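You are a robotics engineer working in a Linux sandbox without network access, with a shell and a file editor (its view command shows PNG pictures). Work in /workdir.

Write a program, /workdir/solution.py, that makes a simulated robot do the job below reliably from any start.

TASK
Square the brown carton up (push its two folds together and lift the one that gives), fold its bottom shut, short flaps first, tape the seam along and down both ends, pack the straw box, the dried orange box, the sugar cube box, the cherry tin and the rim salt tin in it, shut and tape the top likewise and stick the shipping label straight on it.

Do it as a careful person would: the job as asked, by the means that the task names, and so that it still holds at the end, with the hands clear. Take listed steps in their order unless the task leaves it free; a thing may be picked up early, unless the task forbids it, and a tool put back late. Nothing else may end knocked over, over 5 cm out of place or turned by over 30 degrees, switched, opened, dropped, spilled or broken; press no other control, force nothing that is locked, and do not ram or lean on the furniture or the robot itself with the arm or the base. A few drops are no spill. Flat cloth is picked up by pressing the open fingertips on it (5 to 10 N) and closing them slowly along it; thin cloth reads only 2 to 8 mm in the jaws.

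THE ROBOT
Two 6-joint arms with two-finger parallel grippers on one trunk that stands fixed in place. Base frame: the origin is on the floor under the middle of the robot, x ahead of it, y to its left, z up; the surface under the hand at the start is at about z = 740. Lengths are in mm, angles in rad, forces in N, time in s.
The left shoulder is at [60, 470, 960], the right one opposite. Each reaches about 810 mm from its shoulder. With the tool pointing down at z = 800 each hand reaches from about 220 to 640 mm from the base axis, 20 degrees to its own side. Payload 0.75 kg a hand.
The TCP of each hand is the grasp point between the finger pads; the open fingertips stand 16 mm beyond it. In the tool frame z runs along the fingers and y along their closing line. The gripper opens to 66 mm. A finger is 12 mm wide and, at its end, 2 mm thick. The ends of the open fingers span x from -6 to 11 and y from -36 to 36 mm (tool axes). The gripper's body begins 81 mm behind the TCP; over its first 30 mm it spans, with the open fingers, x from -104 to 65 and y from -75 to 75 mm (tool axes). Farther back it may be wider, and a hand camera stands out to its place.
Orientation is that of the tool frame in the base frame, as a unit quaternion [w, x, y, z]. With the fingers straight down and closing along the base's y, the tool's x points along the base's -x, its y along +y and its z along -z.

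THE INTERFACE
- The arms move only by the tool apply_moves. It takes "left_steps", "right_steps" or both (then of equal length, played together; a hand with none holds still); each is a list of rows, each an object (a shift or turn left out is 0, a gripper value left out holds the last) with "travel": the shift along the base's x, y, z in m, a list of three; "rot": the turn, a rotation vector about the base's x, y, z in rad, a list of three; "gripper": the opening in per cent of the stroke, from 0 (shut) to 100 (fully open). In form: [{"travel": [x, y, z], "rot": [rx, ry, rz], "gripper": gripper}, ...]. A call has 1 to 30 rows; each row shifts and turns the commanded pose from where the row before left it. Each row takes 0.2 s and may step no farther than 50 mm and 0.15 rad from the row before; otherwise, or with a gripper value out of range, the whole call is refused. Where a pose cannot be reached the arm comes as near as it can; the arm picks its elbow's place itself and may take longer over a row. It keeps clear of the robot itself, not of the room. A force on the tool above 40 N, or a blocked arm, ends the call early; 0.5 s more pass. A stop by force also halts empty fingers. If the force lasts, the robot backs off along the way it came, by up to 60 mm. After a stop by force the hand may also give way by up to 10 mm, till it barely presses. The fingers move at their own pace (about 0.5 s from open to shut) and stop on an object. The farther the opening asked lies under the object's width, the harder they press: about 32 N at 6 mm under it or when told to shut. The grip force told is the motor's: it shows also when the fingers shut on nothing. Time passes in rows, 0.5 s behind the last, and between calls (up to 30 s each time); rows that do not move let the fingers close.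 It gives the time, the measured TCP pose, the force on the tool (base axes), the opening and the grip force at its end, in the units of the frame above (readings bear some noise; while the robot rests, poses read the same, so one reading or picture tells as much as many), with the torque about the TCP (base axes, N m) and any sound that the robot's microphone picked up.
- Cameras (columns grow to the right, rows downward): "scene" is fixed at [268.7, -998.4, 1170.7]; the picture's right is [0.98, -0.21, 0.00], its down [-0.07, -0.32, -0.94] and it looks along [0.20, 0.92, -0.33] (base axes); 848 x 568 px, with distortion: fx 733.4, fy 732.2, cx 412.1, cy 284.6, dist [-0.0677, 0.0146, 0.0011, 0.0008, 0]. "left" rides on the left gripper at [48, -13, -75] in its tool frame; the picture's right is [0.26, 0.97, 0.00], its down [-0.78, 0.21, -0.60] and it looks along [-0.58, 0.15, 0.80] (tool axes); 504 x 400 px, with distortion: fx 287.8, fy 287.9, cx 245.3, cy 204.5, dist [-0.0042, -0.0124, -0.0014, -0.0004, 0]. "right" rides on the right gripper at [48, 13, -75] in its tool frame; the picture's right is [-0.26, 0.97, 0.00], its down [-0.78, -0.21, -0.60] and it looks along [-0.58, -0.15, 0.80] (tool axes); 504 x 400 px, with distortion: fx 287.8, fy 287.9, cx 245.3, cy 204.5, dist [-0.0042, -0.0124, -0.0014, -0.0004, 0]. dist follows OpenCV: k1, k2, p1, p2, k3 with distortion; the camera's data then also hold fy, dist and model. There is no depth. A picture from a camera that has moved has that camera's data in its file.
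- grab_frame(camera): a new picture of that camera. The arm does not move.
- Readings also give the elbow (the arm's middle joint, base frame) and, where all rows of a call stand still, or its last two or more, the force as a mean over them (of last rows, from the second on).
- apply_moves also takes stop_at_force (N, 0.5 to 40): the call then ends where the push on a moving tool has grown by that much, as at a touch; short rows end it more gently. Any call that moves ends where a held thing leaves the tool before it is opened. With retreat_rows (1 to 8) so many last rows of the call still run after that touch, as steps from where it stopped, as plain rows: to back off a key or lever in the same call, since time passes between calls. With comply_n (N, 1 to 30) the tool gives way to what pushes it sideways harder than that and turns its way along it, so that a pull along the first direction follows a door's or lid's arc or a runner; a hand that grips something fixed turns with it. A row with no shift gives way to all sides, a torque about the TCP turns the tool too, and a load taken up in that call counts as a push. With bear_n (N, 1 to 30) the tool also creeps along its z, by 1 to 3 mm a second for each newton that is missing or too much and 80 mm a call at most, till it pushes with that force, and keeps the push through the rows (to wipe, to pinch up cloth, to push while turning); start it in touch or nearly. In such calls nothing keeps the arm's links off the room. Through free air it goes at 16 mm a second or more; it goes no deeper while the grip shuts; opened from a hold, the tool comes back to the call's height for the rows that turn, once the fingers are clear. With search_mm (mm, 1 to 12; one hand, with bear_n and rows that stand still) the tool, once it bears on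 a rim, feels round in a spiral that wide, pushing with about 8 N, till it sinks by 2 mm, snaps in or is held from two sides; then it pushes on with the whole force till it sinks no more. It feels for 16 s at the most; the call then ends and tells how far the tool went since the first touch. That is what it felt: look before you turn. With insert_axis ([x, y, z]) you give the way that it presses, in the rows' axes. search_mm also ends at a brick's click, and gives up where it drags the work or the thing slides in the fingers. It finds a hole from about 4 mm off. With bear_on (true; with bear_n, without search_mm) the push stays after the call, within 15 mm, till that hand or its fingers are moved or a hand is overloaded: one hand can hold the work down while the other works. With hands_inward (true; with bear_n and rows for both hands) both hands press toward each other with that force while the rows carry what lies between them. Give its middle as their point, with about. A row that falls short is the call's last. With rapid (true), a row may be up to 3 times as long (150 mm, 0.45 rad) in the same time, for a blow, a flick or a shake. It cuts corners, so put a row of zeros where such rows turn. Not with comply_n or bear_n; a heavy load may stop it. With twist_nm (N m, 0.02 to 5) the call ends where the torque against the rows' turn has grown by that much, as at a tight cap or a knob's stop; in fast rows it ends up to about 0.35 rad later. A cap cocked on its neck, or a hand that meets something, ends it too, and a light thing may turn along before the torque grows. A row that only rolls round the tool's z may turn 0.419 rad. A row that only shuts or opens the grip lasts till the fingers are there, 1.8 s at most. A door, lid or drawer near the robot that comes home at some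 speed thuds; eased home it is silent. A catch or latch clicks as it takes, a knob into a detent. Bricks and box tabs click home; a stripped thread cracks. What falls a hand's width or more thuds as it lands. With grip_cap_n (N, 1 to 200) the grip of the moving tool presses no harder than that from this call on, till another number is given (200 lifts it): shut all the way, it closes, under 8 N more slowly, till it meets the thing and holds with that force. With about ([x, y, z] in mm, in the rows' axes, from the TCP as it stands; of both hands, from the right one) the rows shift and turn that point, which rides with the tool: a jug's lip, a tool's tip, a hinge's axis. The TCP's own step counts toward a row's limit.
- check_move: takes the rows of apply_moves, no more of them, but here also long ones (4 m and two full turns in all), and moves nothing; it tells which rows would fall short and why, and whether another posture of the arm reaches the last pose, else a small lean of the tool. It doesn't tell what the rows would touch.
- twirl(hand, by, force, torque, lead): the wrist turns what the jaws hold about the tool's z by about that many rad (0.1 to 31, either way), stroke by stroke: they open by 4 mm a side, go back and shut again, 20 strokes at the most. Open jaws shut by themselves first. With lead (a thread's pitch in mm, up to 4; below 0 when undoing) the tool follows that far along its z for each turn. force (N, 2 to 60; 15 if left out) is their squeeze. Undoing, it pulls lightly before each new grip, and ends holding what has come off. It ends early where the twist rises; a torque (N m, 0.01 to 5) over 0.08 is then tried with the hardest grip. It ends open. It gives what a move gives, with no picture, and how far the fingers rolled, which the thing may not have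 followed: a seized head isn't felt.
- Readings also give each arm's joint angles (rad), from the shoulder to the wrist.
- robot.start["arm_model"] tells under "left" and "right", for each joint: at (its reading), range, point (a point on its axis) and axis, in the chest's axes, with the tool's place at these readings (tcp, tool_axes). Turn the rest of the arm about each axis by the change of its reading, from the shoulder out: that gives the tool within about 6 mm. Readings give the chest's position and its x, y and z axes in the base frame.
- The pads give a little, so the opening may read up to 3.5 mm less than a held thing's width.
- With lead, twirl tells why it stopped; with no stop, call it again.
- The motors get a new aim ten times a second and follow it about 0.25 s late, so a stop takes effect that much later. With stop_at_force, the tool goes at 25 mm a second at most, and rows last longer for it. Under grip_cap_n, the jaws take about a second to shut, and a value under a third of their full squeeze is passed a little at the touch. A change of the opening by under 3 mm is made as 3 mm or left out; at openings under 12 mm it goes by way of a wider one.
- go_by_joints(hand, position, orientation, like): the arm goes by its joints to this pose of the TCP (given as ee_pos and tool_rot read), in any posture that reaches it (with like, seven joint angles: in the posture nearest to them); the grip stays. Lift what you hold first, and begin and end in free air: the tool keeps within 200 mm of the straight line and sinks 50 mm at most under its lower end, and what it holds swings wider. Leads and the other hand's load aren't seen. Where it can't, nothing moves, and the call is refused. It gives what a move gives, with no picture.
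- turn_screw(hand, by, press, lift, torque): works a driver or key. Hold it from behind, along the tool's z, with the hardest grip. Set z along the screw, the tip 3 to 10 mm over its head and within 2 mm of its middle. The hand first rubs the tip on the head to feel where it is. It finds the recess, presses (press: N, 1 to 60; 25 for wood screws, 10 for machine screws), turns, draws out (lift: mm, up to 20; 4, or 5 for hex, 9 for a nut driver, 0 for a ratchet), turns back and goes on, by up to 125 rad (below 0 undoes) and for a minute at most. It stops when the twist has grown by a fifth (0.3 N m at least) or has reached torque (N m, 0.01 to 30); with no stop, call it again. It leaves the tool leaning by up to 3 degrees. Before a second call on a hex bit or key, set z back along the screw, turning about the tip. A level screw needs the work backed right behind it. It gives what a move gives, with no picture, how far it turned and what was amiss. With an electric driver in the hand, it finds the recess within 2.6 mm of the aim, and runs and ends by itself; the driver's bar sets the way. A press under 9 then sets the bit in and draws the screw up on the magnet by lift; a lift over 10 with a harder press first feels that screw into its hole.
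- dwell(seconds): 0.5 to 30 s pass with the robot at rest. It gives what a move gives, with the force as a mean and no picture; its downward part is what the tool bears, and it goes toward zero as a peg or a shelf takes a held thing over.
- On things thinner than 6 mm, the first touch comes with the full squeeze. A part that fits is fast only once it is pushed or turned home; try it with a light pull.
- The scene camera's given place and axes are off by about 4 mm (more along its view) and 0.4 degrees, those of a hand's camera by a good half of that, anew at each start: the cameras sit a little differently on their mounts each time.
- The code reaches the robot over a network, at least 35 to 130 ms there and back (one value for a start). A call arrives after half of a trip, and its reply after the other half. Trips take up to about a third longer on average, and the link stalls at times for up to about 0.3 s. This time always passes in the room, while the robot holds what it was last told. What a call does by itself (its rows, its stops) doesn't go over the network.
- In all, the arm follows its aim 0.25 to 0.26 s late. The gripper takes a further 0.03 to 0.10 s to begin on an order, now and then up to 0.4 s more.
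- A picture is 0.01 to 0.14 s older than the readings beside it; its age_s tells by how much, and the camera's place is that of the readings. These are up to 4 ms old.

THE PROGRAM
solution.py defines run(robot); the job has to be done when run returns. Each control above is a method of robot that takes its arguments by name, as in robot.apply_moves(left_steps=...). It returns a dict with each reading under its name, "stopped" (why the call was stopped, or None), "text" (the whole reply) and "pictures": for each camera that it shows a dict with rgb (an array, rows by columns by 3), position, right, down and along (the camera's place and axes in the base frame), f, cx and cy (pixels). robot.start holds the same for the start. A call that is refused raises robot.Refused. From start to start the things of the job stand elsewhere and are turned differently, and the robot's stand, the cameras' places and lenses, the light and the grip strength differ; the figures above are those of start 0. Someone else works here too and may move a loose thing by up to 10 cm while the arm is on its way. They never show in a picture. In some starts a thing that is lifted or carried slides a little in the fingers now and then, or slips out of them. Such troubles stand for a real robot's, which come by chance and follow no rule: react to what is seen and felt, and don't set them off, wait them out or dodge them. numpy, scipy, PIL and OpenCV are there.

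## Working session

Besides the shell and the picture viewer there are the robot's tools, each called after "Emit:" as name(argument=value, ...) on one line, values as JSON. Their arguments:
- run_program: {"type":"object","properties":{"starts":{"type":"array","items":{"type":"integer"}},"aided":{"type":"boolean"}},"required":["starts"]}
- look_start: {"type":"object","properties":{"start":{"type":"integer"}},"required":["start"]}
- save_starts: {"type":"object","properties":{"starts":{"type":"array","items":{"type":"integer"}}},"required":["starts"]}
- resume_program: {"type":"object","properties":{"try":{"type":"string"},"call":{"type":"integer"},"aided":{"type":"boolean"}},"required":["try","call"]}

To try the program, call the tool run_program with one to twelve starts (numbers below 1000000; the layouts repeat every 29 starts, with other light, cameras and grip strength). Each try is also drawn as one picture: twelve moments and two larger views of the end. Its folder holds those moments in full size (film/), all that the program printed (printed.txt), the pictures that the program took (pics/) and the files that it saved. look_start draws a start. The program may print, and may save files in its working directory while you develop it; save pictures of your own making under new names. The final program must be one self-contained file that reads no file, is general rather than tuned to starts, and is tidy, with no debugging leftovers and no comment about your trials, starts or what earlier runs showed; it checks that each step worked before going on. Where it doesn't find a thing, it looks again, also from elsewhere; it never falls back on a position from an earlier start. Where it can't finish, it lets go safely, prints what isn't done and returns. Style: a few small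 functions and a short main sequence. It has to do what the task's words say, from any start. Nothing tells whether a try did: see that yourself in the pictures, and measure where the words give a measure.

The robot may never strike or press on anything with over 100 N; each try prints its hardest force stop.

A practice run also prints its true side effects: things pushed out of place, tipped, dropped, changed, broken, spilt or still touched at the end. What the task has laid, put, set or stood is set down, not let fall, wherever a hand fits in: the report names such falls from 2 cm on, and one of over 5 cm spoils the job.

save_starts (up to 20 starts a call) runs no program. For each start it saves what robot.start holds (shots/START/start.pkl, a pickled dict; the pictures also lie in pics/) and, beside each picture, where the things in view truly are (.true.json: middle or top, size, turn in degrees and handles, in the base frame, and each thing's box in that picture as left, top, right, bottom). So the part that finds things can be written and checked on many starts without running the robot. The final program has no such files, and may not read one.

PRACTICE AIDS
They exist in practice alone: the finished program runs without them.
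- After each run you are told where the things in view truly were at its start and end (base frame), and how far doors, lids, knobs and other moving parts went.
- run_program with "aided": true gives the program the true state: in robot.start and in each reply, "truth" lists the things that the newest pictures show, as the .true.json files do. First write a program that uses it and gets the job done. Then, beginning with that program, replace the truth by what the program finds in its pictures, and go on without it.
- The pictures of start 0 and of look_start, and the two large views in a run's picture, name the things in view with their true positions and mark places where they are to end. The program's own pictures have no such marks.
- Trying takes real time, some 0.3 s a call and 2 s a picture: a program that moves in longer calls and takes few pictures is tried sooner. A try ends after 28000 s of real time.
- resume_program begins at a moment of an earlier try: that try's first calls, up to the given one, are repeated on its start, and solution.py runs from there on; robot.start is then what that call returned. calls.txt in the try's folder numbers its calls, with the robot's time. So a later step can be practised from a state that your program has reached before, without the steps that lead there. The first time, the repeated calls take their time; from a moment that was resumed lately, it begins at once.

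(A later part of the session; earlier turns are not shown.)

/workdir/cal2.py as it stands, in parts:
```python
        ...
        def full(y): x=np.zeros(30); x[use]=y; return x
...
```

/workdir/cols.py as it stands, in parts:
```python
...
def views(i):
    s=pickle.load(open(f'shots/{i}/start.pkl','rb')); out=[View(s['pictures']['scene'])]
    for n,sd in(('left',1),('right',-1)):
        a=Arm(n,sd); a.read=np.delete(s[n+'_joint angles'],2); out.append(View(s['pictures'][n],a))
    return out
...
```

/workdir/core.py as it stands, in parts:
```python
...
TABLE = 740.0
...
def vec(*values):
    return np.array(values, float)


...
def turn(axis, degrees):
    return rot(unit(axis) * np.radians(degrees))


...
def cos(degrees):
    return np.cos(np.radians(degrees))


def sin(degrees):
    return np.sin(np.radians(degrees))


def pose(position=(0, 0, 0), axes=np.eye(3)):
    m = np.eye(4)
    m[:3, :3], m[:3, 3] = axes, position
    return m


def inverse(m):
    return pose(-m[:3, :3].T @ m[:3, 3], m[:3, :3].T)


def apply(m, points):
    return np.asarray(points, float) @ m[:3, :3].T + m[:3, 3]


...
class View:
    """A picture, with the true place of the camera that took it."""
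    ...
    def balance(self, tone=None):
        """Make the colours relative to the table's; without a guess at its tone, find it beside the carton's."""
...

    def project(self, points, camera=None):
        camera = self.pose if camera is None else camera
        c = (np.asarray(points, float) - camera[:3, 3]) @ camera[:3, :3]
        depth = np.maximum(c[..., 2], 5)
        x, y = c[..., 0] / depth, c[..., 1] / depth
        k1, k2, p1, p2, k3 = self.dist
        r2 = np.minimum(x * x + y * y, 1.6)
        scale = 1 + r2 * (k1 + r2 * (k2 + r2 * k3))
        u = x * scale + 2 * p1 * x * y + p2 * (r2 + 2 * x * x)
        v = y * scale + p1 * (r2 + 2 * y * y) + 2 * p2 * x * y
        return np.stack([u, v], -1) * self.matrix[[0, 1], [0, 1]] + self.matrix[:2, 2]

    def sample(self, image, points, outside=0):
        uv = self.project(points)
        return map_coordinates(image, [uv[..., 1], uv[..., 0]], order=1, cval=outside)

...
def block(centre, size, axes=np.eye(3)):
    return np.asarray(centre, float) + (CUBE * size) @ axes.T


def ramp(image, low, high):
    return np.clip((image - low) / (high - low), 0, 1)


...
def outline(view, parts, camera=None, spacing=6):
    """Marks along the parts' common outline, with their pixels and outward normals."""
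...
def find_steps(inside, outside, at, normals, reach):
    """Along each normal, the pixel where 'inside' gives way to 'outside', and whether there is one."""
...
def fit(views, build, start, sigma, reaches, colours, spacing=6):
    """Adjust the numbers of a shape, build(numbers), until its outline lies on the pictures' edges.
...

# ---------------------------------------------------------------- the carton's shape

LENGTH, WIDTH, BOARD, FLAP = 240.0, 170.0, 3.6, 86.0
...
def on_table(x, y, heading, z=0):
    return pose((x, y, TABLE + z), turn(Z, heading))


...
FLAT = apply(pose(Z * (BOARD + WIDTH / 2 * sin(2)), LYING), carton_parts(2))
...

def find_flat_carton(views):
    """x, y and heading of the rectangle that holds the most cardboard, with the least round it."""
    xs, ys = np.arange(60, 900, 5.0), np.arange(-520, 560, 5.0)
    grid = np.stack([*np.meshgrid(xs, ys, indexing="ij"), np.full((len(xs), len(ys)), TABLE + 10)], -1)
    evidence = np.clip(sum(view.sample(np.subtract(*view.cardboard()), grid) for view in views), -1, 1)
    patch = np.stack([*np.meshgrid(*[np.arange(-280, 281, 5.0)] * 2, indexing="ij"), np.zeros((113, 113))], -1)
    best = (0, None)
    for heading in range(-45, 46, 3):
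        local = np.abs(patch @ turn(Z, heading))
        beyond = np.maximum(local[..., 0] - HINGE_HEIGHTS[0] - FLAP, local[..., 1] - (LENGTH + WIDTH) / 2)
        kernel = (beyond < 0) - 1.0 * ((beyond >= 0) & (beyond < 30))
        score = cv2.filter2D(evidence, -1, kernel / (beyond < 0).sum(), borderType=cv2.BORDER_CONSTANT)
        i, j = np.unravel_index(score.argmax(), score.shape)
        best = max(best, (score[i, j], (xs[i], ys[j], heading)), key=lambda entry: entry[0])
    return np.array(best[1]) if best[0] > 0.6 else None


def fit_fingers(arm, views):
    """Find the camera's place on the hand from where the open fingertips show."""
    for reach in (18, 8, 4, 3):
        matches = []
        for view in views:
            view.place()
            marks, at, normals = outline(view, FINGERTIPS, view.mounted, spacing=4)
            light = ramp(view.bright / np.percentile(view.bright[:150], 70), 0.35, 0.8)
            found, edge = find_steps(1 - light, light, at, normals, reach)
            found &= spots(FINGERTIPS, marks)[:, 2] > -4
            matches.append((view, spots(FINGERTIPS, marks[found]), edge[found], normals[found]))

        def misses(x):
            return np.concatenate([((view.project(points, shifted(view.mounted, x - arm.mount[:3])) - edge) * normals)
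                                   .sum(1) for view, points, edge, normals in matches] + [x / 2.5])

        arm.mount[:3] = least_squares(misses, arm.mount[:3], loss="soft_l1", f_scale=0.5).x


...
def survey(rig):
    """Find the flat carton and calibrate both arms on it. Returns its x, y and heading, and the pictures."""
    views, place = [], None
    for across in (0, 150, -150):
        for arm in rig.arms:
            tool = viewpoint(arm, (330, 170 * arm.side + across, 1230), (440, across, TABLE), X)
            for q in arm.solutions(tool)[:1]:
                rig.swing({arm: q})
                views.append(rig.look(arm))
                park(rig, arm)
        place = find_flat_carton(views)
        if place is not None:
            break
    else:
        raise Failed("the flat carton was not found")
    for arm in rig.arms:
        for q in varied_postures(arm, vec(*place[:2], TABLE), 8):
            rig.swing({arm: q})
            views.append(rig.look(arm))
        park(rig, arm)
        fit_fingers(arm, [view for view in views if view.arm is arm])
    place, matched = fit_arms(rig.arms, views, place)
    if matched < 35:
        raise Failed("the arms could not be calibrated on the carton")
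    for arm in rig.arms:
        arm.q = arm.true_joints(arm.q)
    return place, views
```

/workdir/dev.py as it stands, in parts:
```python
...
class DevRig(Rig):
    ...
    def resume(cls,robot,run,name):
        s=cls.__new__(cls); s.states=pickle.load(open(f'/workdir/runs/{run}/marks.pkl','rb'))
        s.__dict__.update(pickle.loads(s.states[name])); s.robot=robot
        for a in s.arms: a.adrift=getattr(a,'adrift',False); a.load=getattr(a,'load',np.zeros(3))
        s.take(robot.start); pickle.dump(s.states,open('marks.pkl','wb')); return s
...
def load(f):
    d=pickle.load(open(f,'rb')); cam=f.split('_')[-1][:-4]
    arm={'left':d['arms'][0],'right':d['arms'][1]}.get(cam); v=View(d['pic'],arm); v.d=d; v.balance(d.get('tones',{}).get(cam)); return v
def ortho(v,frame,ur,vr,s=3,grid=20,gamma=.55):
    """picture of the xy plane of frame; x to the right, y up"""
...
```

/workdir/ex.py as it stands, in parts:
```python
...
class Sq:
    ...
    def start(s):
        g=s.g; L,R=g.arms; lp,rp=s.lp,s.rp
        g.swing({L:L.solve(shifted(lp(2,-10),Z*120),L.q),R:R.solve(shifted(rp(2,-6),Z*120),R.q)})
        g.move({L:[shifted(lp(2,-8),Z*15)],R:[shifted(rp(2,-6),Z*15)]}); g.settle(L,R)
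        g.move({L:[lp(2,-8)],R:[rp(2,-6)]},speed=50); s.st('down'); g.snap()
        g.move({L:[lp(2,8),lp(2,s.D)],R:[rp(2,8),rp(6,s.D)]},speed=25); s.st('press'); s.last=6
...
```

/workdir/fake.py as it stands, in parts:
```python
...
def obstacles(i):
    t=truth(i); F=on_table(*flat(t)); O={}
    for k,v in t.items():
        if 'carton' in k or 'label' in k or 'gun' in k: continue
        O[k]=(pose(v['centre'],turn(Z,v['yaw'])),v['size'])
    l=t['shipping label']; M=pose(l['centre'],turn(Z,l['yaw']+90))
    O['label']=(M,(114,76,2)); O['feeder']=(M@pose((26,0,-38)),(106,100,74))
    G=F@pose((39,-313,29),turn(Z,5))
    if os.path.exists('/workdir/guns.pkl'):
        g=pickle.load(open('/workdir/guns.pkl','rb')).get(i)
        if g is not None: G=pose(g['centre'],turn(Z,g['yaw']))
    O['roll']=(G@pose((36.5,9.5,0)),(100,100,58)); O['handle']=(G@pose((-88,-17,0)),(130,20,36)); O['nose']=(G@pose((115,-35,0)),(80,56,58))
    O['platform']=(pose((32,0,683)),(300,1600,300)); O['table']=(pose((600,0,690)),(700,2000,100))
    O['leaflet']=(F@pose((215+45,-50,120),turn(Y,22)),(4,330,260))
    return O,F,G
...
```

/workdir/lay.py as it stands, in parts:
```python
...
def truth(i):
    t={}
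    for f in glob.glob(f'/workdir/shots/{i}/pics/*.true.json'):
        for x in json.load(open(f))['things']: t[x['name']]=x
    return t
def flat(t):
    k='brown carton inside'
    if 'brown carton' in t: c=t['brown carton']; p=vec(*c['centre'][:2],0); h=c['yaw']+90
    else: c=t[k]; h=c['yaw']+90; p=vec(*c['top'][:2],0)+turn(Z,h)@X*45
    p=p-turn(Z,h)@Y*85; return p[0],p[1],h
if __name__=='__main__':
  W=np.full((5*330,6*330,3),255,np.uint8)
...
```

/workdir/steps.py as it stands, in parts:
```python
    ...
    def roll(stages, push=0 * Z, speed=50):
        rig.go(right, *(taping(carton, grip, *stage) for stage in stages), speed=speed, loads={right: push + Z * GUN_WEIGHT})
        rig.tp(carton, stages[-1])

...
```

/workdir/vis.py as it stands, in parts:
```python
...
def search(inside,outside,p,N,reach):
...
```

Emit:
resume_program(try="082_start0", call=163, aided=true)

```text
start 0: the program ran to its end; ended at 445 s after 54 calls; force stops 0; side effects: none; picture: runs/083_start0/film.png
truly, at the start (base frame, mm): brown carton middle [475.0, 35.0, 742.0], turned -90.0 degrees; straw box middle [310.0, 156.0, 753.0], turned -89.0 degrees; brown carton inside top [430.0, 35.0, 828.0], turned -90.0 degrees; dried orange box middle [402.0, 339.0, 757.0], turned -90.0 degrees; sugar cube box middle [507.0, 465.0, 755.0], turned -127.0 degrees; cherry tin middle [587.0, 300.0, 760.0], turned 159.0 degrees; rim salt tin middle [646.0, 207.0, 754.0], turned -94.0 degrees; shipping label middle [565.0, -505.0, 815.0], turned -90.0 degrees; brown carton left bottom flap middle [385.0, 70.0, 749.0], turned to 0.0 degrees (shut 90.0, open 0.0); brown carton left wall middle [475.0, 70.0, 749.0], turned to 2.0 degrees (shut 90.0, open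 0.0); brown carton front bottom flap middle [381.0, 35.0, 742.0], turned to 0.0 degrees (shut 90.0, open 0.0); brown carton back bottom flap middle [381.0, -135.0, 752.0], turned to 0.0 degrees (shut 90.0, open 0.0); brown carton right bottom flap middle [385.0, -170.0, 745.0], turned to -0.0 degrees (shut 90.0, open 0.0); brown carton left top flap middle [565.0, 70.0, 749.0], turned to 0.0 degrees (shut 90.0, open 0.0); brown carton back wall middle [475.0, -135.0, 752.0], turned to 178.0 degrees (shut 90.0, open 0.0); brown carton front top flap middle [569.0, 35.0, 742.0], turned to 0.0 degrees (shut 90.0, open 0.0)
truly, at the end (base frame, mm): brown carton middle [404.0, -73.0, 806.0], turned 169.0 degrees; straw box middle [309.0, 154.0, 753.0], turned -92.0 degrees; rim salt tin middle [646.0, 207.0, 754.0], turned -94.0 degrees; shipping label middle [565.0, -505.0, 815.0], turned -90.0 degrees; brown carton back top flap middle [440.0, 96.0, 900.0], turned to 0.9 degrees (shut 90.0, open 0.0); red tape gun middle [525.0, -373.0, 769.0], turned -6.0 degrees; brown carton front top flap middle [415.0, -74.0, 899.0], turned to 0.8 degrees (shut 90.0, open 0.0); brown carton right top flap middle [308.0, 33.0, 910.0], turned to 0.0 degrees (shut 90.0, open 0.0); grooved post middle [343.0, -765.0, 797.0], turned 0.0 degrees
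truly, parts that move: brown carton left bottom flap turns from 90 (shut) to 0 (open) degrees: 0 at the start, 0 to 90 on the way, 89.9 at the end; brown carton left wall turns from 90 (shut) to 0 (open) degrees: 2 at the start, 2 to 87.7 on the way, 87.7 at the end; brown carton front bottom flap turns from 90 (shut) to 0 (open) degrees: 0 at the start, 0 to 90.3 on the way, 90.1 at the end; brown carton back bottom flap turns from 90 (shut) to 0 (open) degrees: 0 at the start, 0 to 90.3 on the way, 90.1 at the end; brown carton right bottom flap turns from 90 (shut) to 0 (open) degrees: -0 at the start, -0 to 90.2 on the way, 89.9 at the end; brown carton left top flap turns from 90 (shut) to 0 (open) degrees: 0 at the start, 0 to 0 on the way, -0 at the end; brown carton back wall turns from 90 (shut) to 0 (open) degrees: 178 at the start, 92.3 to 178 on the way, 92.3 at the end; brown carton front top flap turns from 90 (shut) to 0 (open) degrees: 0 at the start, 0 to 4.2 on the way, 0.8 at the end
a 45.5 w 21.8 F 29.5 e [ 5.  5. 11.] [-0.06  0.8  -2.74] 
#192 lying gun [525.0, -372.0, 769.0] -6.0 1 740.0 grip at [-52.  -16.1   2.3] beta 12.9 w 22.6 F 14.7 e [2. 1. 3.] [-0.13  0.51 -2.62] 
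#194 let go gun [525.0, -373.0, 769.0] -6.0 0 740.0 grip at [-55.3 -17.5 142.6] beta 11.9 w 46.2 F 0.0 e [-2. -0. -0.] [-0.06  0.93 -2.69] 
#200  front [377.0, -120.0, 876.0] -33.0 90 in [424.0, -47.0, 921.0] -33.0 fB=90 rB=90
== mark done at call 200
#202 above front [377.0, -120.0, 876.0] -33.0 90 in [424.0, -47.0, 921.0] -33.0 kB=90 kT=2 fB=90 fT=2 lB=90 lw=87.7 rB=90 rw=87.7
#206 near =
#208 grip front [377.0, -118.0, 876.0] -33.0 90 in [425.0, -46.0, 921.0] -33.0 kB=90 fB=90 lB=90 lw=87.7 rB=90 rw=87.7
#208  l p[483  44 854] e[2.7 3.4 1.2] er[0.2 0.  0.7] F[13 10 -6] w0.0 q[ 0.5  0.9  1.5  1.8  1.1 -2.3]
#208  r p[ 373 -136  844] e[ 1.3  1.3 -1.3] er[ 0.4  0.3 -0.1] F[-15 -16   5] w65.9 q[0.6 0.6 2.4 2.7 1.3 0.6]
#209 lifted front [378.0, -119.0, 947.0] -33.0 91 in [425.0, -45.0, 990.0] -33.0 kB=90 fB=90 lB=90 lw=87.7 rB=90 rw=87.7
#209  l p[482  43 922] e[ 1.3  3.  -0.6] er[-0.1  0.2  0.3] F[18  8 -6] w0.0 q[ 0.5  0.7  1.5  1.7  1.1 -2.2]
#209  r p[ 374 -138  915] e[ 1.9 -0.1 -0. ] er[ 0.3 -0.2 -0.5] F[-2 -9 -9] w65.9 q[0.6 0.3 2.4 2.7 1.1 0.7]
#210 half front [364.0, -89.0, 915.0] 171.0 90 in [356.0, 9.0, 915.0] 171.0 kB=90 fB=90 lB=90 lw=87.7 rB=90 rw=87.7
#210  l p[461  80 919] e[ 2.1  1.9 -3.1] er[ 0.5 -0.1  0.5] F[14  6 -7] w0.0 q[ 0.5  0.6  1.7  1.7  1.1 -2.3]
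#210  r p[ 392 -119  917] e[ 0.5  0.1 -0.1] er[ 0.5 -0.3 -0.1] F[-12 -16   5] w65.9 q[ 0.6  0.4  2.3  2.7  1.2 -0.9]
#212 turned front [402.0, -73.0, 886.0] 170.0 88 in [356.0, 9.0, 915.0] 164.0 kB=90 fB=90 lB=90 lw=87.7 rB=90 rw=87.7
#212  l p[438 115 918] e[ 2.1  1.6 -4.3] er[0.6 0.3 0.3] F[11  8 -9] w0.0 q[ 0.4  0.5  1.9  1.7  1.2 -2.4]
#212  r p[402 -93 924] e[-0.4  0.2  2.4] er[ 0.6 -0.8  0.4] F[ -6 -15  -6] w65.9 q[ 0.5  0.5  2.   2.   1.1 -2.1]
#213 down front [404.0, -70.0, 803.0] 169.0 88 in [356.0, 9.0, 915.0] 164.0 kB=90 fB=90 lB=90 lw=87.7 rB=90 rw=87.7
#213  l p[446 118 833] e[11.   4.4 13.9] er[-1.1 -1.   1.1] F[-7 24 15] w0.0 q[ 0.4  0.8  1.8  1.8  1.2 -2.6]
#213  r p[408 -91 833] e[ 5.6  2.2 14.7] er[ 2.1 -2.1 -0. ] F[ -9 -17  14] w65.1 q[ 0.5  0.8  1.9  2.1  1.2 -2.3]
#215 free front [404.0, -73.0, 806.0] 169.0 90 in [356.0, 9.0, 915.0] 164.0 kB=90 fB=90 lB=90 lw=87.7 rB=90 rw=87.7
#217  front [404.0, -73.0, 806.0] 169.0 90 in [356.0, 9.0, 915.0] 164.0
== mark flipped at call 217
```

```bash
cd /workdir && sed -n 1,26p runs/083_start0/printed.txt | cut -c1-110; python - <<'E'
import cv2,numpy as np,glob
f=sorted(glob.glob('/workdir/runs/083_start0/p_*.png')); print(f)
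a=cv2.imread(f[0])[0:300,60:400]; b=cv2.imread(f[1])[120:420,200:540]; c=cv2.imread(f[-1])[120:420,200:540]
cv2.imwrite('/workdir/v/m.png',cv2.resize(np.hstack([a,b,c]),None,fx=1.5,fy=1.5,interpolation=cv2.INTER_CUBIC))
E
```

```text
#165 to [-152   55   10] beta 46 roller -152 50 across -1 psi 10 F 8 -9 e [1. 2. 4.] #165  =
#167 to [-136   55   10] beta 45 roller -135 57 across 0 psi 10 F -8 -1 e [-0. -1. -3.] #167  =
#168 to [-136   55   10] beta 45 roller -136 57 across -1 psi 12 F -11 -1 e [ 9. -4. -2.] #168  =
  #169 >> ['heard: rip']
#169 to [-136    8   12] beta 46 roller -138 10 across -0 psi 16 F -6 -11 e [11. -3. -3.] #169  =
#170 to [-108  -15   16] beta 46 roller -109 -13 across -1 psi 16 F -5 3 e [ 1. -1. -2.] #170  =
  #171 >> ['heard: rip']
#171 to [-108  -12   16] beta 46 roller -107 -11 across 1 psi 16 F -3 5 e [2. 1. 0.] #171  =
  #172 >> ['heard: rip']
#172 to [-60 -12  20] beta 46 roller -67 -11 across 2 psi 21 F -4 6 e [-2.  1. -1.] #172  =
  #179 >> ['heard: rip, rip, rip, rip']
#179 to [110 -12  52] beta 46 roller 100 -11 across 2 psi 56 F -9 -2 e [ 0.  1. -8.] #179  front [377.0, -120.
#180 to [137  16  55] beta 46 roller 140 17 across 1 psi 54 F 2 0 e [3. 3. 4.] #180  =
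  #181 >> ['heard: rip']
#181 to [136  16  55] beta 46 roller 136 27 across 1 psi 51 F 11 -1 e [-8. -1. -1.] #181  =
  #182 >> ['heard: rip']
#182 to [136  68  55] beta 46 roller 137 74 across 0 psi 50 F 7 0 e [-9.  0.  6.] #182  front [377.0, -120.0, 
#183 to [136  58  48] beta 47 roller 137 72 across -3 psi 42 F 12 -5 e [-14.  -2.  -1.] #183  =
#184 to [137  58  42] beta 45 roller 139 64 across -0 psi 36 F 14 -2 e [-12.  -1.   5.] #184  =
#185 to [139  58  36] beta 45 roller 144 61 across -1 psi 30 F 12 -0 e [-10.  -2.   7.] #185  =
  #186 >> ['heard: snap']
#186 to [156 -35  38] beta 45 roller 170 -26 across 2 psi 33 F -4 -10 e [0. 1. 0.] #186  =
== mark taped at call 187
#189 back gun [533.0, -374.0, 944.0] -9.0 59 797.0 grip at [-53.9 -16.7  -3.5] beta 46.3 w 21.8 F 28.7 e [-2. 
#190 nose down gun [554.0, -374.0, 843.0] -7.0 32 736.0 grip at [-54.6 -16.1  -3.6] beta 45.5 w 21.8 F 29.5 e 
#192 lying gun [525.0, -372.0, 769.0] -6.0 1 740.0 grip at [-52.  -16.1   2.3] beta 12.9 w 22.6 F 14.7 e [2. 1
['/workdir/runs/083_start0/p_198_left.png', '/workdir/runs/083_start0/p_200_scene.png', '/workdir/runs/083_start0/p_211_scene.png', '/workdir/runs/083_start0/p_217_scene.png']
```

View /workdir/v/m.png

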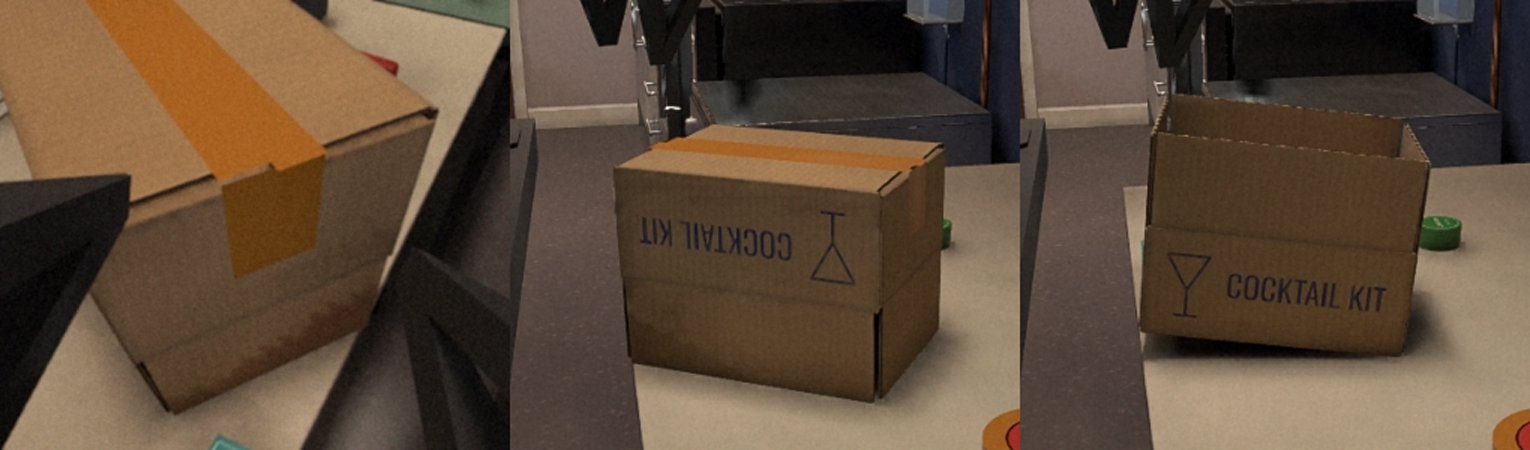

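```bash
cd /workdir && for r in 074 075 076; do echo $r; grep -B5 -A2 snap runs/${r}_start0/printed.txt | cut -c1-100; done
```

```text
074
#214 down beta 26 roller along 134 across 2 z -10 psi 54 F 17 19  #214  front [376.0, -122.0, 876.0]
== mark down at call 215
#216 tilt 40 beta 26 roller along 135 across 3 z -8 psi 44 F 13 14  #216  front [375.0, -124.0, 876.
#217 tilt 30 beta 26 roller along 133 across 3 z -5 psi 34 F 9 16  #217  front [375.0, -123.0, 876.0
#218 tilt 20 beta 25 roller along 133 across 3 z -3 psi 22 F 8 19  #218  =
  #219 >> ['heard: rip, snap']
#219 tilt 10 beta 25 roller along 148 across 9 z -25 psi 6 F 1 -3  #219  front [376.0, -122.0, 876.0
#221 away beta 25 roller along 176 across 17 z -54 psi 7 F -2 -4  #221  =
075
#214 down beta 31 roller along 149 across -2 z -56 psi 45 F 1 -1  #214  =
== mark down at call 215
#216 touch beta 31 roller along 140 across -4 z -60 psi 46 F 9 -5  #216  =
#217 press beta 31 roller along 134 across -2 z -65 psi 44 F 9 -6  #217  =
== mark press at call 217
  #218 >> ['heard: snap']
#218 tilt 40 beta 32 roller along 139 across -2 z -63 psi 36 F 11 -3  #218  =
#220 away beta 31 roller along 175 across -1 z -64 psi 37 F -7 -5  #220  =
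076
#215 down beta 31 roller along 135 across -0 z -38 psi 56 F 7 1  #215  =
  #216 >> ['heard: rip']
#216 down beta 31 roller along 135 across -1 z -59 psi 56 F 6 1  #216  front [377.0, -120.0, 876.0] 
== mark down at call 217
#218 tilt 50 beta 31 roller along 135 across -3 z -64 psi 45 F 11 -6  #218  front [378.0, -119.0, 87
  #219 >> ['heard: snap']
#219 tilt 43 beta 31 roller along 136 across -3 z -61 psi 38 F 10 -5  #219  front [378.0, -119.0, 87
#220 away beta 32 roller along 174 across -2 z -64 psi 39 F -8 -6  #220  =
```

```bash
cd /workdir
cat > o1.py <<'E'
from lay import *
out=[]
for i in (0,5,6,9,11,12,17,19,26,22):
    st=pickle.load(open(f'shots/{i}/start.pkl','rb')); v=View(st['pictures']['scene'])
    t=truth(i); F=on_table(*flat(t))
    fr=pose((0,0,TABLE)); s=.36
    im=ortho(v,fr,(130,900),(-700,700),s,100)
    px=lambda p:np.round(np.stack([(p[...,0]-130)*s,(700-p[...,1])*s],-1)).astype(np.int32)
    cv2.polylines(im,[px(apply(F,[(-137,-205,0),(137,-205,0),(137,205,0),(-137,205,0)]))],True,(255,0,0),1)
    cv2.putText(im,str(i),(5,40),0,.8,(0,0,255),2); out.append(im)
cv2.imwrite('v/m.png',np.vstack([np.hstack(out[:5]),np.hstack(out[5:])]))
E
python o1.py
```

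```text
(no output)
```

View /workdir/v/m.png

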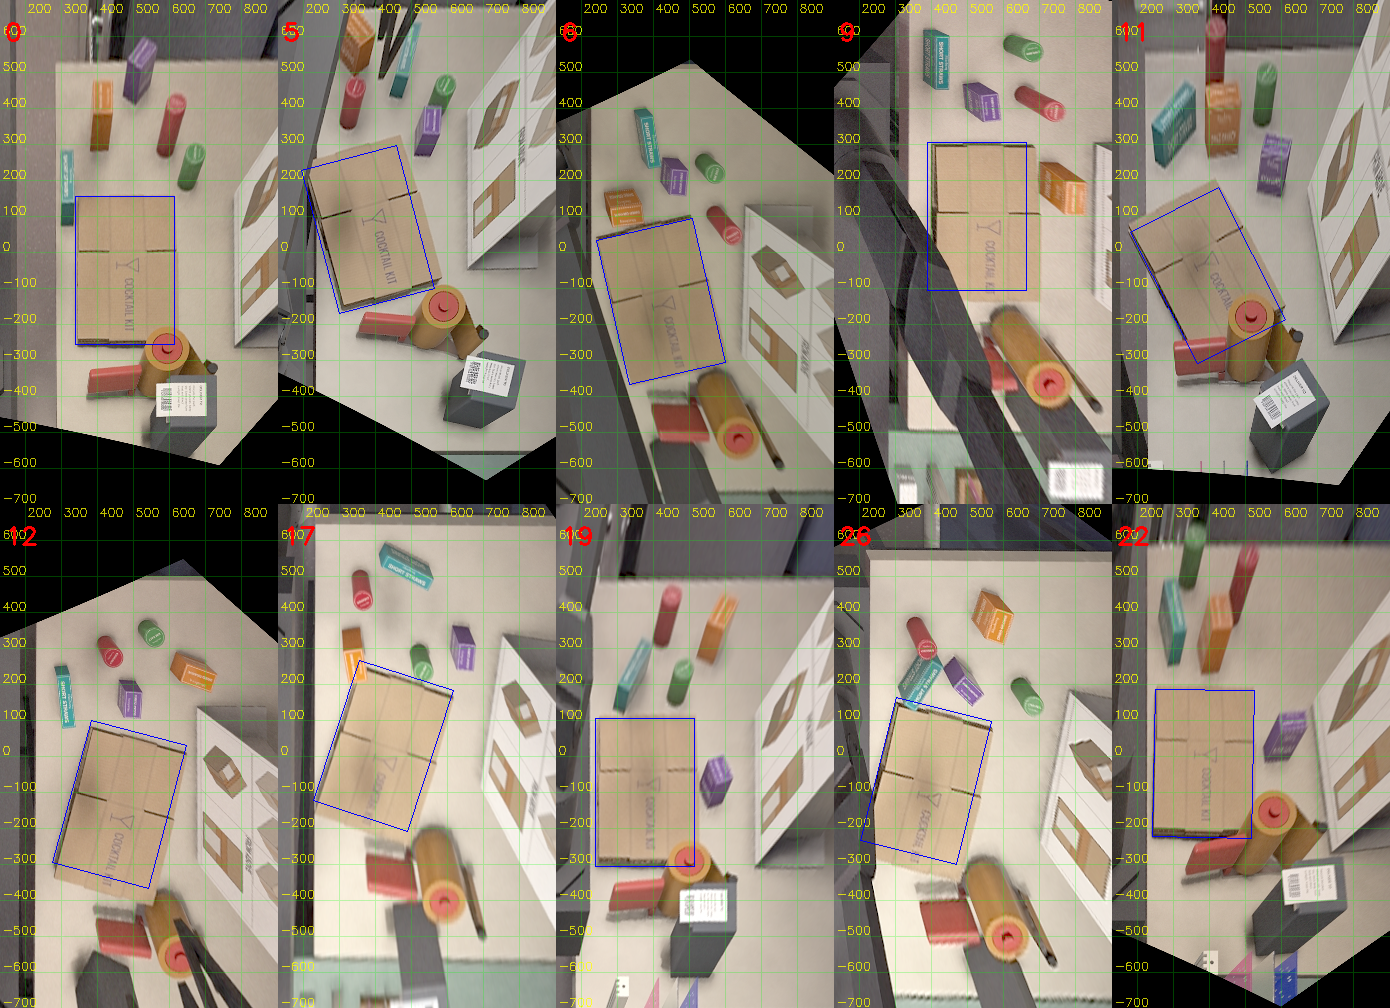

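```bash
cd /workdir && python - <<'E'
s=open('core.py').read()
a=s.index('def find_flat_carton(views):'); b=s.index('def fit_fingers(')
s=s[:a]+s[b:]
s=s.replace('''# ---------------------------------------------------------------- the carton's shape
''','''def search(views, parts, colours, headings, allowed=None):
    """The score, and the x, y and heading, at which these parts cover the most of their colour with the least round them."""
    xs, ys, height = np.arange(80, 880, 4.0), np.arange(-740, 720, 4.0), parts[..., 2].mean()
    grid = np.stack([*np.meshgrid(xs, ys, indexing="ij"), np.full((len(xs), len(ys)), TABLE + height)], -1)
    inside, outside = np.sum([[view.sample(image, grid) for image in colours(view)] for view in views], 0)
    evidence = ((inside - outside) / np.maximum(inside + outside, 1)).astype(np.float32)
    half, best = int(np.abs(parts[..., :2]).max() / 2.8) + 7, (-1, None)
    for heading in headings:
        mask = np.zeros((2 * half + 1,) * 2, np.uint8)
        for corners in parts @ turn(Z, heading).T:
            cv2.fillConvexPoly(mask, cv2.convexHull(np.round(corners[:, 1::-1] / 4 + half).astype(np.int32)), 1)
        rim = cv2.dilate(mask, cv2.getStructuringElement(cv2.MORPH_ELLIPSE, (13, 13))) - mask
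        score = cv2.filter2D(evidence, -1, (mask / mask.sum() - rim / rim.sum()) / 2, borderType=cv2.BORDER_CONSTANT)
        if allowed:
            score[~allowed(grid[..., :2])] = -1
        i, j = np.unravel_index(score.argmax(), score.shape)
        if score[i, j] > best[0]:
            best = score[i, j], vec(xs[i], ys[j], heading)
    return best


# ---------------------------------------------------------------- the carton's shape
''')
s=s.replace('''def ramp(image, low, high):''','''def drum(centre, diameter, height):
    ring = np.linspace(0, 360, 16, endpoint=False)
    return centre + np.array([(cos(a) * diameter / 2, sin(a) * diameter / 2, z * height) for a in ring for z in (-0.5, 0.5)])


def ramp(image, low, high):''')
s=s.replace('''        place = find_flat_carton(views)
        if place is not None:
            break''','''        score, place = search(views, FLAT, View.cardboard, range(-45, 46, 3))
        if score > 0.5:
            break''')
s=s.replace('''    def project(self, points, camera=None):''','''    def tinted(self, warm, green):
        """How much each pixel has this colour, and how much another one."""
        share = (self.warm * warm + self.green * green) / (warm ** 2 + green ** 2)
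        astray = np.abs(self.warm * green - self.green * warm) / (warm ** 2 + green ** 2)
        inside = ramp(share, 0.25, 0.65) * ramp(astray / np.maximum(share, 0.5), 0.5, 0.3) * ramp(self.bright, 18, 30)
        return inside, (1 - inside) * ramp(self.bright, 45, 60)

    def project(self, points, camera=None):''')
open('core.py','w').write(s)
E
cat > see.py <<'E'
from core import *


class Thing:
    """Something that lies on the table: its convex parts, its colour and where it was last seen."""

    def __init__(self, name, parts, colours, headings):
        self.name, self.parts, self.colours, self.headings = name, np.array(parts), colours, headings
        self.size = np.ptp(self.parts, axis=(0, 1))
        self.place = None

    @property
    def pose(self):
        return on_table(*self.place)

    def find(self, views, allowed=None):
        """True if the pictures show it."""
        score, guess = search(views, self.parts, self.colours, self.headings, allowed)
        self.dbg = score, guess, 0
        if score < 0.25:
            return False
        place, matched = fit(views, lambda x: apply(on_table(*x), self.parts), guess, vec(30, 30, 30),
                             (12, 6, 3, 3), self.colours, 4)
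        self.dbg = score, place, matched
        if matched > 0.5:
            self.place = place
        return matched > 0.5


def box(name, size, tint):
    return Thing(name, [block(Z * size[2] / 2, size)], lambda view: view.tinted(*tint), range(-90, 90, 10))


def tin(name, diameter, height, tint):
    return Thing(name, [drum(Z * height / 2, diameter, height)], lambda view: view.tinted(*tint), [0])


def all_items():
    return [box("straw box", (140, 36, 26), (-0.62, 0.2)), box("dried orange box", (85, 52, 34), (1.14, 0.03)),
            box("sugar cube box", (70, 46, 30), (-0.36, -0.4)), tin("cherry tin", 52, 40, (0.91, -0.54)),
            tin("rim salt tin", 54, 28, (0, 0.46))]


def gun_colours(view):
    """The red handle and the orange roll."""
    inside = ramp(view.warm - view.green / 2, 0.55, 0.85) * ramp(view.bright, 22, 35)
    return inside, 1 - inside


GUN_PARTS = np.array([np.tile(block((-88, -17, 0), (130, 20, 36)), (4, 1)), drum(vec(36.5, 9.5, 0), 109, 48)])


def tape_gun():
    return Thing("tape gun", GUN_PARTS + Z * 29, gun_colours, range(-50, 51, 5))


def paper(view):
    white = ramp(view.warm, 0.0, -0.1) * ramp(np.abs(view.green), 0.2, 0.1) * ramp(view.bright, 70, 110)
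    return white, 1 - white


LABEL = vec(114, 76, 0.2)


def shipping_label():
    return Thing("shipping label", [block(Z * 75, LABEL)], paper, range(-60, 61, 5))
E
ls runs | tr '\n' ' '; ls runs/012_start0 | head -50 | tr '\n' ' '; cat shots/0/pics/*.json | head -c 300; ls shots/0/pics
```

```text
002_start1 004_start0 005_start0 006_start0 006_start3 007_start5 008_start0 009_start0 010_start0 011_start0 012_start0 013_start0 014_start0 015_start0 016_start0 017_start0 018_start0 019_start0 020_start0 021_start0 022_start0 023_start0 024_start0 025_start0 026_start0 027_start0 028_start0 029_start0 030_start0 031_start0 032_start0 033_start0 034_start0 035_start0 036_start0 037_start0 038_start0 039_start0 040_start0 041_start0 042_start0 043_start0 044_start0 045_start0 046_start0 047_start0 048_start0 049_start0 050_start0 051_start0 052_start0 053_start0 054_start0 055_start0 056_start0 057_start0 058_start0 059_start0 060_start0 061_start0 062_start0 063_start0 064_start0 065_start0 066_start0 067_start0 068_start0 069_start0 070_start0 071_start0 072_start0 073_start0 074_start0 075_start0 076_start0 077_start0 078_start0 079_start0 080_start0 081_start0 082_start0 083_start0 calls.txt film film.png marks.pkl p_004_left.pkl p_004_left.png p_007_right.pkl p_007_right.png p_010_left.pkl p_010_left.png p_012_left.pkl p_012_left.png p_014_left.pkl p_014_left.png p_016_left.pkl p_016_left.png p_019_left.pkl p_019_left.png p_021_left.pkl p_021_left.png p_023_left.pkl p_023_left.png p_025_left.pkl p_025_left.png p_028_right.pkl p_028_right.png p_030_right.pkl p_030_right.png p_032_right.pkl p_032_right.png p_034_right.pkl p_034_right.png p_037_right.pkl p_037_right.png p_039_right.pkl p_039_right.png p_041_right.pkl p_041_right.png p_043_right.pkl p_043_right.png p_052_scene.pkl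 p_052_scene.png p_055_scene.pkl p_055_scene.png p_058_scene.pkl p_058_scene.png p_061_scene.pkl p_061_scene.png p_064_scene.pkl p_064_scene.png {"position": [313.6, 199.6, 1065.8], "right": [-0.2543, 0.9671, 0.0083], "down": [0.7796, 0.2, 0.5935], "along": [0.5723, 0.1574, -0.8048], "f": 287.8, "cx": 245.3, "cy": 204.5, "fy": 287.9, "dist": [-0.0042, -0.0124, -0.0014, -0.0004, 0], "model": "radial", "age_s": 0.039}{"time_s": 0.0, "things": 000_left.json
000_left.png
000_left.true.json
000_right.json
000_right.png
000_right.true.json
000_scene.json
000_scene.png
000_scene.true.json
```

```bash
cd /workdir && cat > p1.py <<'E'
from lay import *
from see import *
import time
def views_of(run,pat='p_0[0-4]*'):
    V=[]; F=sorted(glob.glob(f'runs/{run}/{pat}.pkl')); arms=pickle.loads(next(iter(pickle.load(open(f'runs/{run}/marks.pkl','rb')).values())))['arms']; tones={}
    for f in F:
        d=pickle.load(open(f,'rb')); cam=f.split('_')[-1][:-4]
        if cam=='scene': continue
        k=cam=='right'; a=arms[k]; a.read=d['arms'][k].read; v=View(d['pic'],a); tones.setdefault(cam,v.balance(tones.get(cam))); V.append(v)
    return V
if __name__=='__main__':
  V=views_of('012_start0'); t=truth(0)
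  t0=time.time(); print(search(V[:2],FLAT,View.cardboard,range(-45,46,3)),time.time()-t0)
  for th in all_items()+[tape_gun(),shipping_label()]:
    t0=time.time(); ok=th.find(V); print(th.name,ok,np.round(th.dbg[0],2),np.round(th.dbg[1],1),round(th.dbg[2],2),t.get(th.name,{}).get('centre'),t.get(th.name,{}).get('yaw'),round(time.time()-t0,1))
  for i in range(29):
    st=pickle.load(open(f'shots/{i}/start.pkl','rb')); v=View(st['pictures']['left']); v.balance(); out=[]
    seen={x['name']:x for x in json.load(open(f'shots/{i}/pics/000_left.true.json'))['things']}; t=truth(i)
    for th in all_items():
        ok=th.find([v]); e=np.linalg.norm(th.dbg[1][:2]-t[th.name]['centre'][:2])
        if th.name in seen or ok: out.append(f"{th.name[:3]}{'' if th.name in seen else '?'}:{th.dbg[0]:.1f}/{th.dbg[2]:.1f}/{e:.0f}{'' if ok else 'X'}")
    print(i,*out)
E
python p1.py
```

```text
(np.float32(0.9106833), array([480., -56.,   0.])) 0.3767223358154297
straw box True 0.77 [313.4 155.2 -88.8] 0.68 [310.0, 156.0, 753.0] -89.0 1.3
dried orange box True 0.69 [407.7 339.4 -92.1] 0.52 [402.0, 339.0, 757.0] -90.0 1.2
sugar cube box True 0.63 [510.2 472.5  59.9] 0.59 [507.0, 465.0, 755.0] -127.0 1.2
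cherry tin True 0.6 [592.  301.2 -90.4] 0.9 [587.0, 300.0, 760.0] 159.0 1.2
rim salt tin True 0.68 [652.  207.6  89.3] 0.92 [646.0, 207.0, 754.0] -94.0 1.1
tape gun False 0.32 [ 520.5 -368.5    4.4] 0.23 None None 1.2
shipping label False 0.37 [ 566.7 -506.3   -2.1] 0.25 [565.0, -505.0, 815.0] -90.0 1.2
0 str:0.3/0.0/322X dri:0.8/0.5/10X sug:0.3/0.0/369X che:0.8/0.9/12 rim:0.8/0.6/18
1 str:0.8/0.3/23X dri:0.8/0.4/21X sug:0.8/0.5/25X che:0.7/0.6/35 rim:0.8/0.4/23X
2 str:0.3/0.0/346X dri:0.8/0.7/12 sug:0.3/0.0/128X che:0.8/0.6/13 rim:0.8/0.7/17
3 str:0.5/0.5/14 dri:0.3/0.7/10 sug:0.6/0.4/15X che:0.8/0.6/10 rim:0.8/0.8/11
4 str:0.7/0.3/8X dri:0.8/0.8/14 sug:0.9/0.7/8 che:0.8/0.8/9 rim:0.8/0.8/14
5 str:0.7/0.6/5 dri:0.8/0.5/2 sug:0.8/0.9/8 che:0.5/0.6/4 rim:0.8/0.8/7
6 str:0.7/0.4/53X dri:0.4/0.4/29X sug:0.8/0.8/44 che:0.8/0.8/41 rim:0.7/0.8/55
7 str:0.5/0.9/18 dri:0.8/0.8/22 sug:0.3/0.0/219X che:0.3/0.0/262X rim:0.8/0.7/17
8 str:0.9/1.0/17 dri:0.8/0.5/25X sug:0.9/1.0/11 che:0.3/0.0/314X rim:0.8/0.8/22
9 str:0.9/1.0/6 dri:0.3/0.4/32X sug:0.9/0.7/5 che:0.8/0.8/7 rim:0.8/0.8/8
10 str:0.5/0.6/43 dri:0.8/0.9/43 sug:0.8/0.3/51X che:0.8/0.8/54 rim:0.3/0.0/374X
11 str:0.3/0.0/300X dri:0.7/0.6/3 sug:0.4/0.3/14X che:0.9/0.6/6 rim:0.9/0.7/8
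12 str:0.3/0.7/27 dri:0.7/0.8/50 sug:0.9/0.6/33 che:0.9/0.7/38 rim:0.8/0.8/48
13 str:0.9/0.9/14 dri:0.7/1.0/22 sug:0.9/1.0/22 che:0.9/0.6/19 rim:0.8/0.6/15
14 str:0.3/0.0/312X dri:0.6/0.5/17X sug:0.8/0.4/30X che:0.9/0.6/14 rim:0.8/0.9/27
15 str:0.6/1.0/11 dri:0.9/0.5/9 sug:0.9/0.5/17X che:0.8/0.7/11 rim:0.8/0.7/20
16 str:0.3/0.8/11 dri:0.8/0.5/10 sug:0.3/0.9/11 che:0.3/0.0/279X rim:0.7/0.6/11
17 str:0.7/0.7/31 dri:0.3/0.0/345X sug:0.8/1.0/28 che:0.9/0.7/23 rim:0.9/0.7/25
18 str:0.3/0.0/277X dri:0.8/0.6/15 sug:0.4/0.6/19 che:0.9/0.8/12 rim:0.8/1.0/14
19 str:0.8/1.0/6 dri:0.8/0.8/13 sug:0.3/0.0/488X che:0.8/0.6/12 rim:0.8/0.8/11
20 str:0.2/0.0/473X dri:0.2/0.0/476X sug:0.2/0.0/263X che:0.2/0.0/286X rim:0.2/0.0/453X
21 str:0.9/0.9/15 dri:0.8/0.5/16X sug:0.8/1.0/18 che:0.6/0.4/12X rim:0.7/0.8/15
22 str:0.3/0.0/303X dri:0.8/0.6/10 sug:0.3/0.0/509X che:0.9/0.6/15 rim:0.9/0.7/14
23 str:0.8/0.7/20 dri:0.5/0.5/35X sug:0.8/0.7/28 che:0.8/0.9/35 rim:0.8/0.8/24
24 str:0.3/0.0/373X dri:0.9/0.5/7 sug:0.9/0.7/12 che:0.4/0.6/18 rim:0.8/0.9/10
25 str:0.7/0.8/19 dri:0.8/0.6/18 sug:0.8/1.0/19 che:0.7/0.8/22 rim:0.8/0.9/25
26 str:0.9/1.0/18 dri:0.7/0.9/30 sug:0.9/0.7/22 che:0.9/0.6/19 rim:0.8/0.8/28
27 str:0.3/0.0/313X dri:0.6/0.9/8 sug:0.3/0.0/580X che:0.3/0.0/364X rim:0.9/0.6/17
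28 str:0.8/1.0/4 dri:0.8/1.0/11 sug:0.8/0.7/11 che:0.8/0.4/9X rim:0.8/0.8/10
```

```bash
cd /workdir && python - <<'E'
s=open('core.py').read()
s=s.replace("evidence = ((inside - outside) / np.maximum(inside + outside, 1)).astype(np.float32)","evidence = (inside / np.maximum(inside + outside, 1)).astype(np.float32)")
s=s.replace("(mask / mask.sum() - rim / rim.sum()) / 2,","mask / mask.sum() - rim / rim.sum(),")
open('core.py','w').write(s)
s=open('see.py').read().replace("score < 0.25","score < 0.3"); open('see.py','w').write(s)
s=open('dev.py').read()
s+='''
def overlay(v,parts,colours=None,size=200,pad=14,reach=3):
    marks,at,n=outline(v,parts,spacing=4)
    if len(at)<5: return None
    c=(at.min(0)+at.max(0))/2; r=np.ptp(at,axis=0).max()/2+pad; s=size/2/r
    M=np.array([[s,0,size/2-s*c[0]],[0,s,size/2-s*c[1]]]); im=cv2.warpAffine(v.rgb[:,:,::-1],M,(size,size),flags=cv2.INTER_CUBIC)
    im=np.clip(255*(im/255.)**.7,0,255).astype(np.uint8); P=lambda p:tuple(np.round(M@np.r_[p,1]).astype(int).tolist())
    if colours:
        f,e=find_steps(*colours(v),at,n,reach)
        for p in e[f]: cv2.circle(im,P(p),1,(255,0,0),-1)
    for p in at: cv2.circle(im,P(p),0,(0,255,0),-1)
    return im
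def sheet(ims,cols,name='/workdir/v/m.png'):
    ims=[i for i in ims if i is not None]; ims+=[ims[0]*0]*(-len(ims)%cols)
    cv2.imwrite(name,np.vstack([np.hstack(ims[k:k+cols]) for k in range(0,len(ims),cols)]))
'''
open('dev.py','w').write(s)
E
cat > p2.py <<'E'
from p1 import *
V=views_of('012_start0'); ims=[]
print(search(V[:2],FLAT,View.cardboard,range(-45,46,3)))
for th in all_items()[:3]+[tape_gun(),shipping_label()]:
    th.find(V); print(th.name,th.dbg); P=apply(on_table(*th.dbg[1]),th.parts)
    o=sorted(V,key=lambda v:-(lambda m:find_steps(*th.colours(v),m[1],m[2],6)[0].sum() if len(m[0]) else 0)(outline(v,P,spacing=4)))
    ims+=[overlay(v,P,th.colours,240,reach=6) for v in o[:3]]
sheet(ims,6)
E
python p2.py
```

```text
(np.float32(0.9119873), array([480., -56.,   0.]))
straw box (np.float32(0.766358), array([313.44, 155.23, -88.76]), np.float64(0.6836581709145427))
dried orange box (np.float32(0.69051766), array([407.69, 339.44, -92.06]), np.float64(0.5168831168831168))
sugar cube box (np.float32(0.6344501), array([510.21, 472.46,  59.93]), np.float64(0.5945945945945946))
tape gun (np.float32(0.31879437), array([ 520.55, -368.5 ,    4.39]), np.float64(0.23061430010070494))
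shipping label (np.float32(0.47600192), array([821.09, 122.97,   0.5 ]), np.float64(0.15803814713896458))
```

View /workdir/v/m.png

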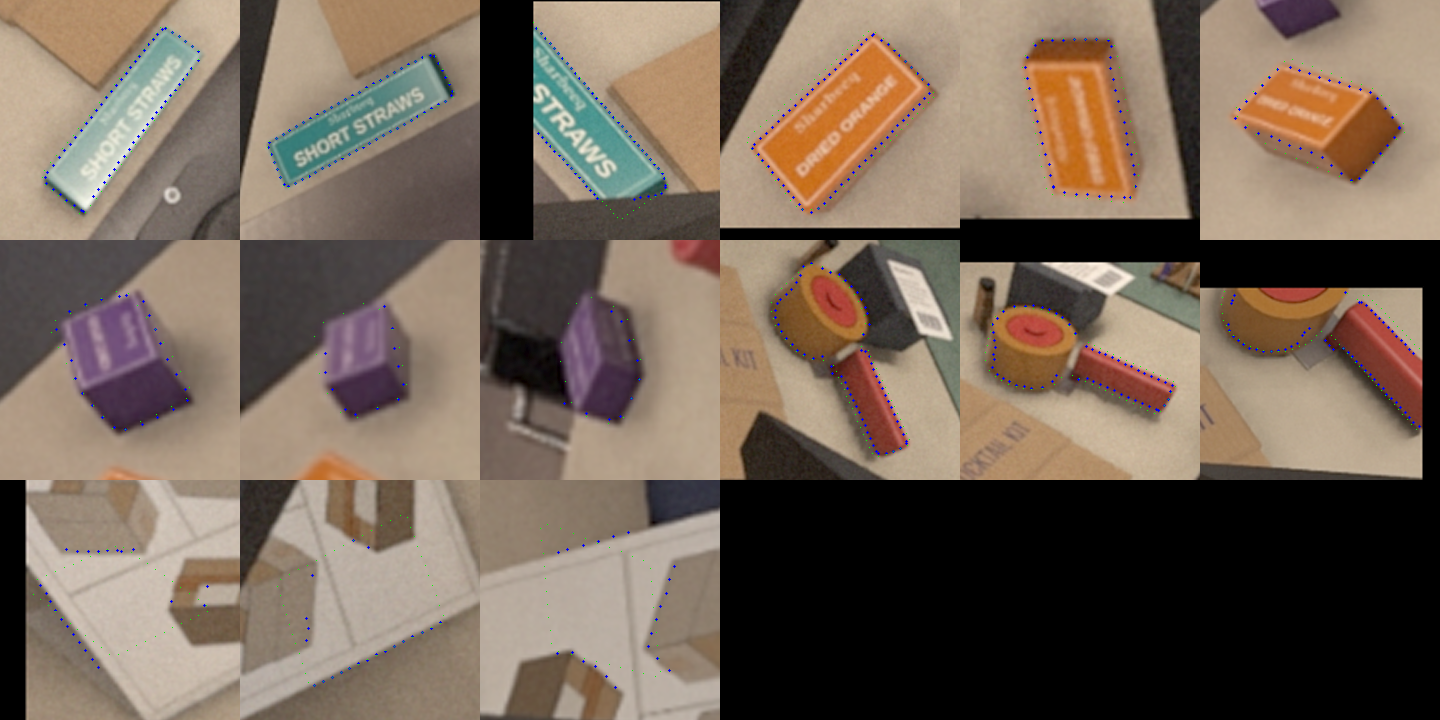

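```bash
cd /workdir && cat > p3.py <<'E'
from p1 import *
G={}; ims=[]
for i in range(29):
    st=pickle.load(open(f'shots/{i}/start.pkl','rb')); v=View(st['pictures']['scene']); v.balance(); t=truth(i); f=flat(t)
    th=tape_gun(); th.find([v],lambda p:(p[...,1]<f[1]-200)&(p[...,1]>-640)); p=th.dbg[1]; r=apply(inverse(on_table(*f)),(p[0],p[1],TABLE))
    G[i]=dict(centre=(p[0],p[1],769),yaw=p[2]); l=t['shipping label']
    print(f"{i}: {th.dbg[0]:.1f}/{th.dbg[2]:.1f} {p[0]:.0f},{p[1]:.0f},{p[2]:.0f} rel {r[0]:.0f},{r[1]:.0f} lab {l['centre'][0]:.0f},{l['centre'][1]:.0f},{l['yaw']+90:.0f}",end=' | ' if i%2==0 else '\n')
    ims.append(overlay(v,apply(on_table(*p),th.parts),th.colours,150))
sheet(ims,10); pickle.dump(G,open('guns.pkl','wb'))
E
python p3.py
```

```text
0: 0.5/0.1 561,-334,48 rel 86,-284 lab 565,-505,0 | 1: 0.5/0.3 608,-185,-64 rel 130,-237 lab 454,-432,2
2: 0.6/0.2 516,-314,20 rel 41,-314 lab 565,-455,0 | 3: 0.5/0.1 534,-269,55 rel 109,-269 lab 515,-455,0
4: 0.5/0.3 639,-368,51 rel 164,-275 lab 603,-524,-19 | 5: 0.5/0.3 517,-248,40 rel 54,-338 lab 615,-415,-13
6: 0.6/0.2 450,-437,-56 rel -39,-299 lab 442,-594,34 | 7: 0.6/0.1 426,-327,9 rel 51,-327 lab 465,-455,0
8: 0.5/0.6 480,-333,5 rel 55,-333 lab 515,-455,0 | 9: 0.5/0.4 598,-245,54 rel 73,-345 lab 615,-355,0
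10: 0.5/0.6 480,-346,6 rel 55,-346 lab 515,-455,0 | 11: 0.5/0.1 347,-347,58 rel -172,-230 lab 564,-554,32
12: 0.5/0.2 453,-472,-60 rel 80,-330 lab 386,-570,-25 | 13: 0.6/0.4 555,-375,24 rel 6,-382 lab 470,-509,-7
14: 0.5/0.2 460,-496,84 rel -15,-446 lab 565,-505,0 | 15: 0.6/0.3 522,-360,6 rel 47,-310 lab 565,-505,0
16: 0.6/0.2 350,-288,28 rel -27,-263 lab 390,-481,-34 | 17: 0.6/0.5 523,-263,4 rel 187,-248 lab 478,-448,8
18: 0.5/0.4 521,-371,28 rel 46,-321 lab 565,-505,0 | 19: 0.6/0.3 454,-365,-101 rel 79,-265 lab 465,-555,0
20: 0.5/0.1 559,-332,55 rel 84,-282 lab 565,-505,0 | 21: 0.5/0.5 517,-280,-11 rel 113,-249 lab 502,-482,-26
22: 0.5/0.3 457,-298,11 rel 80,-277 lab 553,-491,5 | 23: 0.5/0.6 525,-334,-9 rel 38,-310 lab 407,-463,-18
24: 0.5/0.3 438,-246,17 rel 26,-278 lab 411,-461,29 | 25: 0.5/0.3 591,-287,47 rel 65,-359 lab 557,-450,9
26: 0.5/0.6 506,-348,-2 rel 185,-243 lab 538,-546,33 | 27: 0.6/0.1 500,-182,-10 rel 75,-182 lab 515,-455,0
28: 0.5/0.5 424,-311,-7 rel 2,-300 lab 496,-475,-28 | 
```

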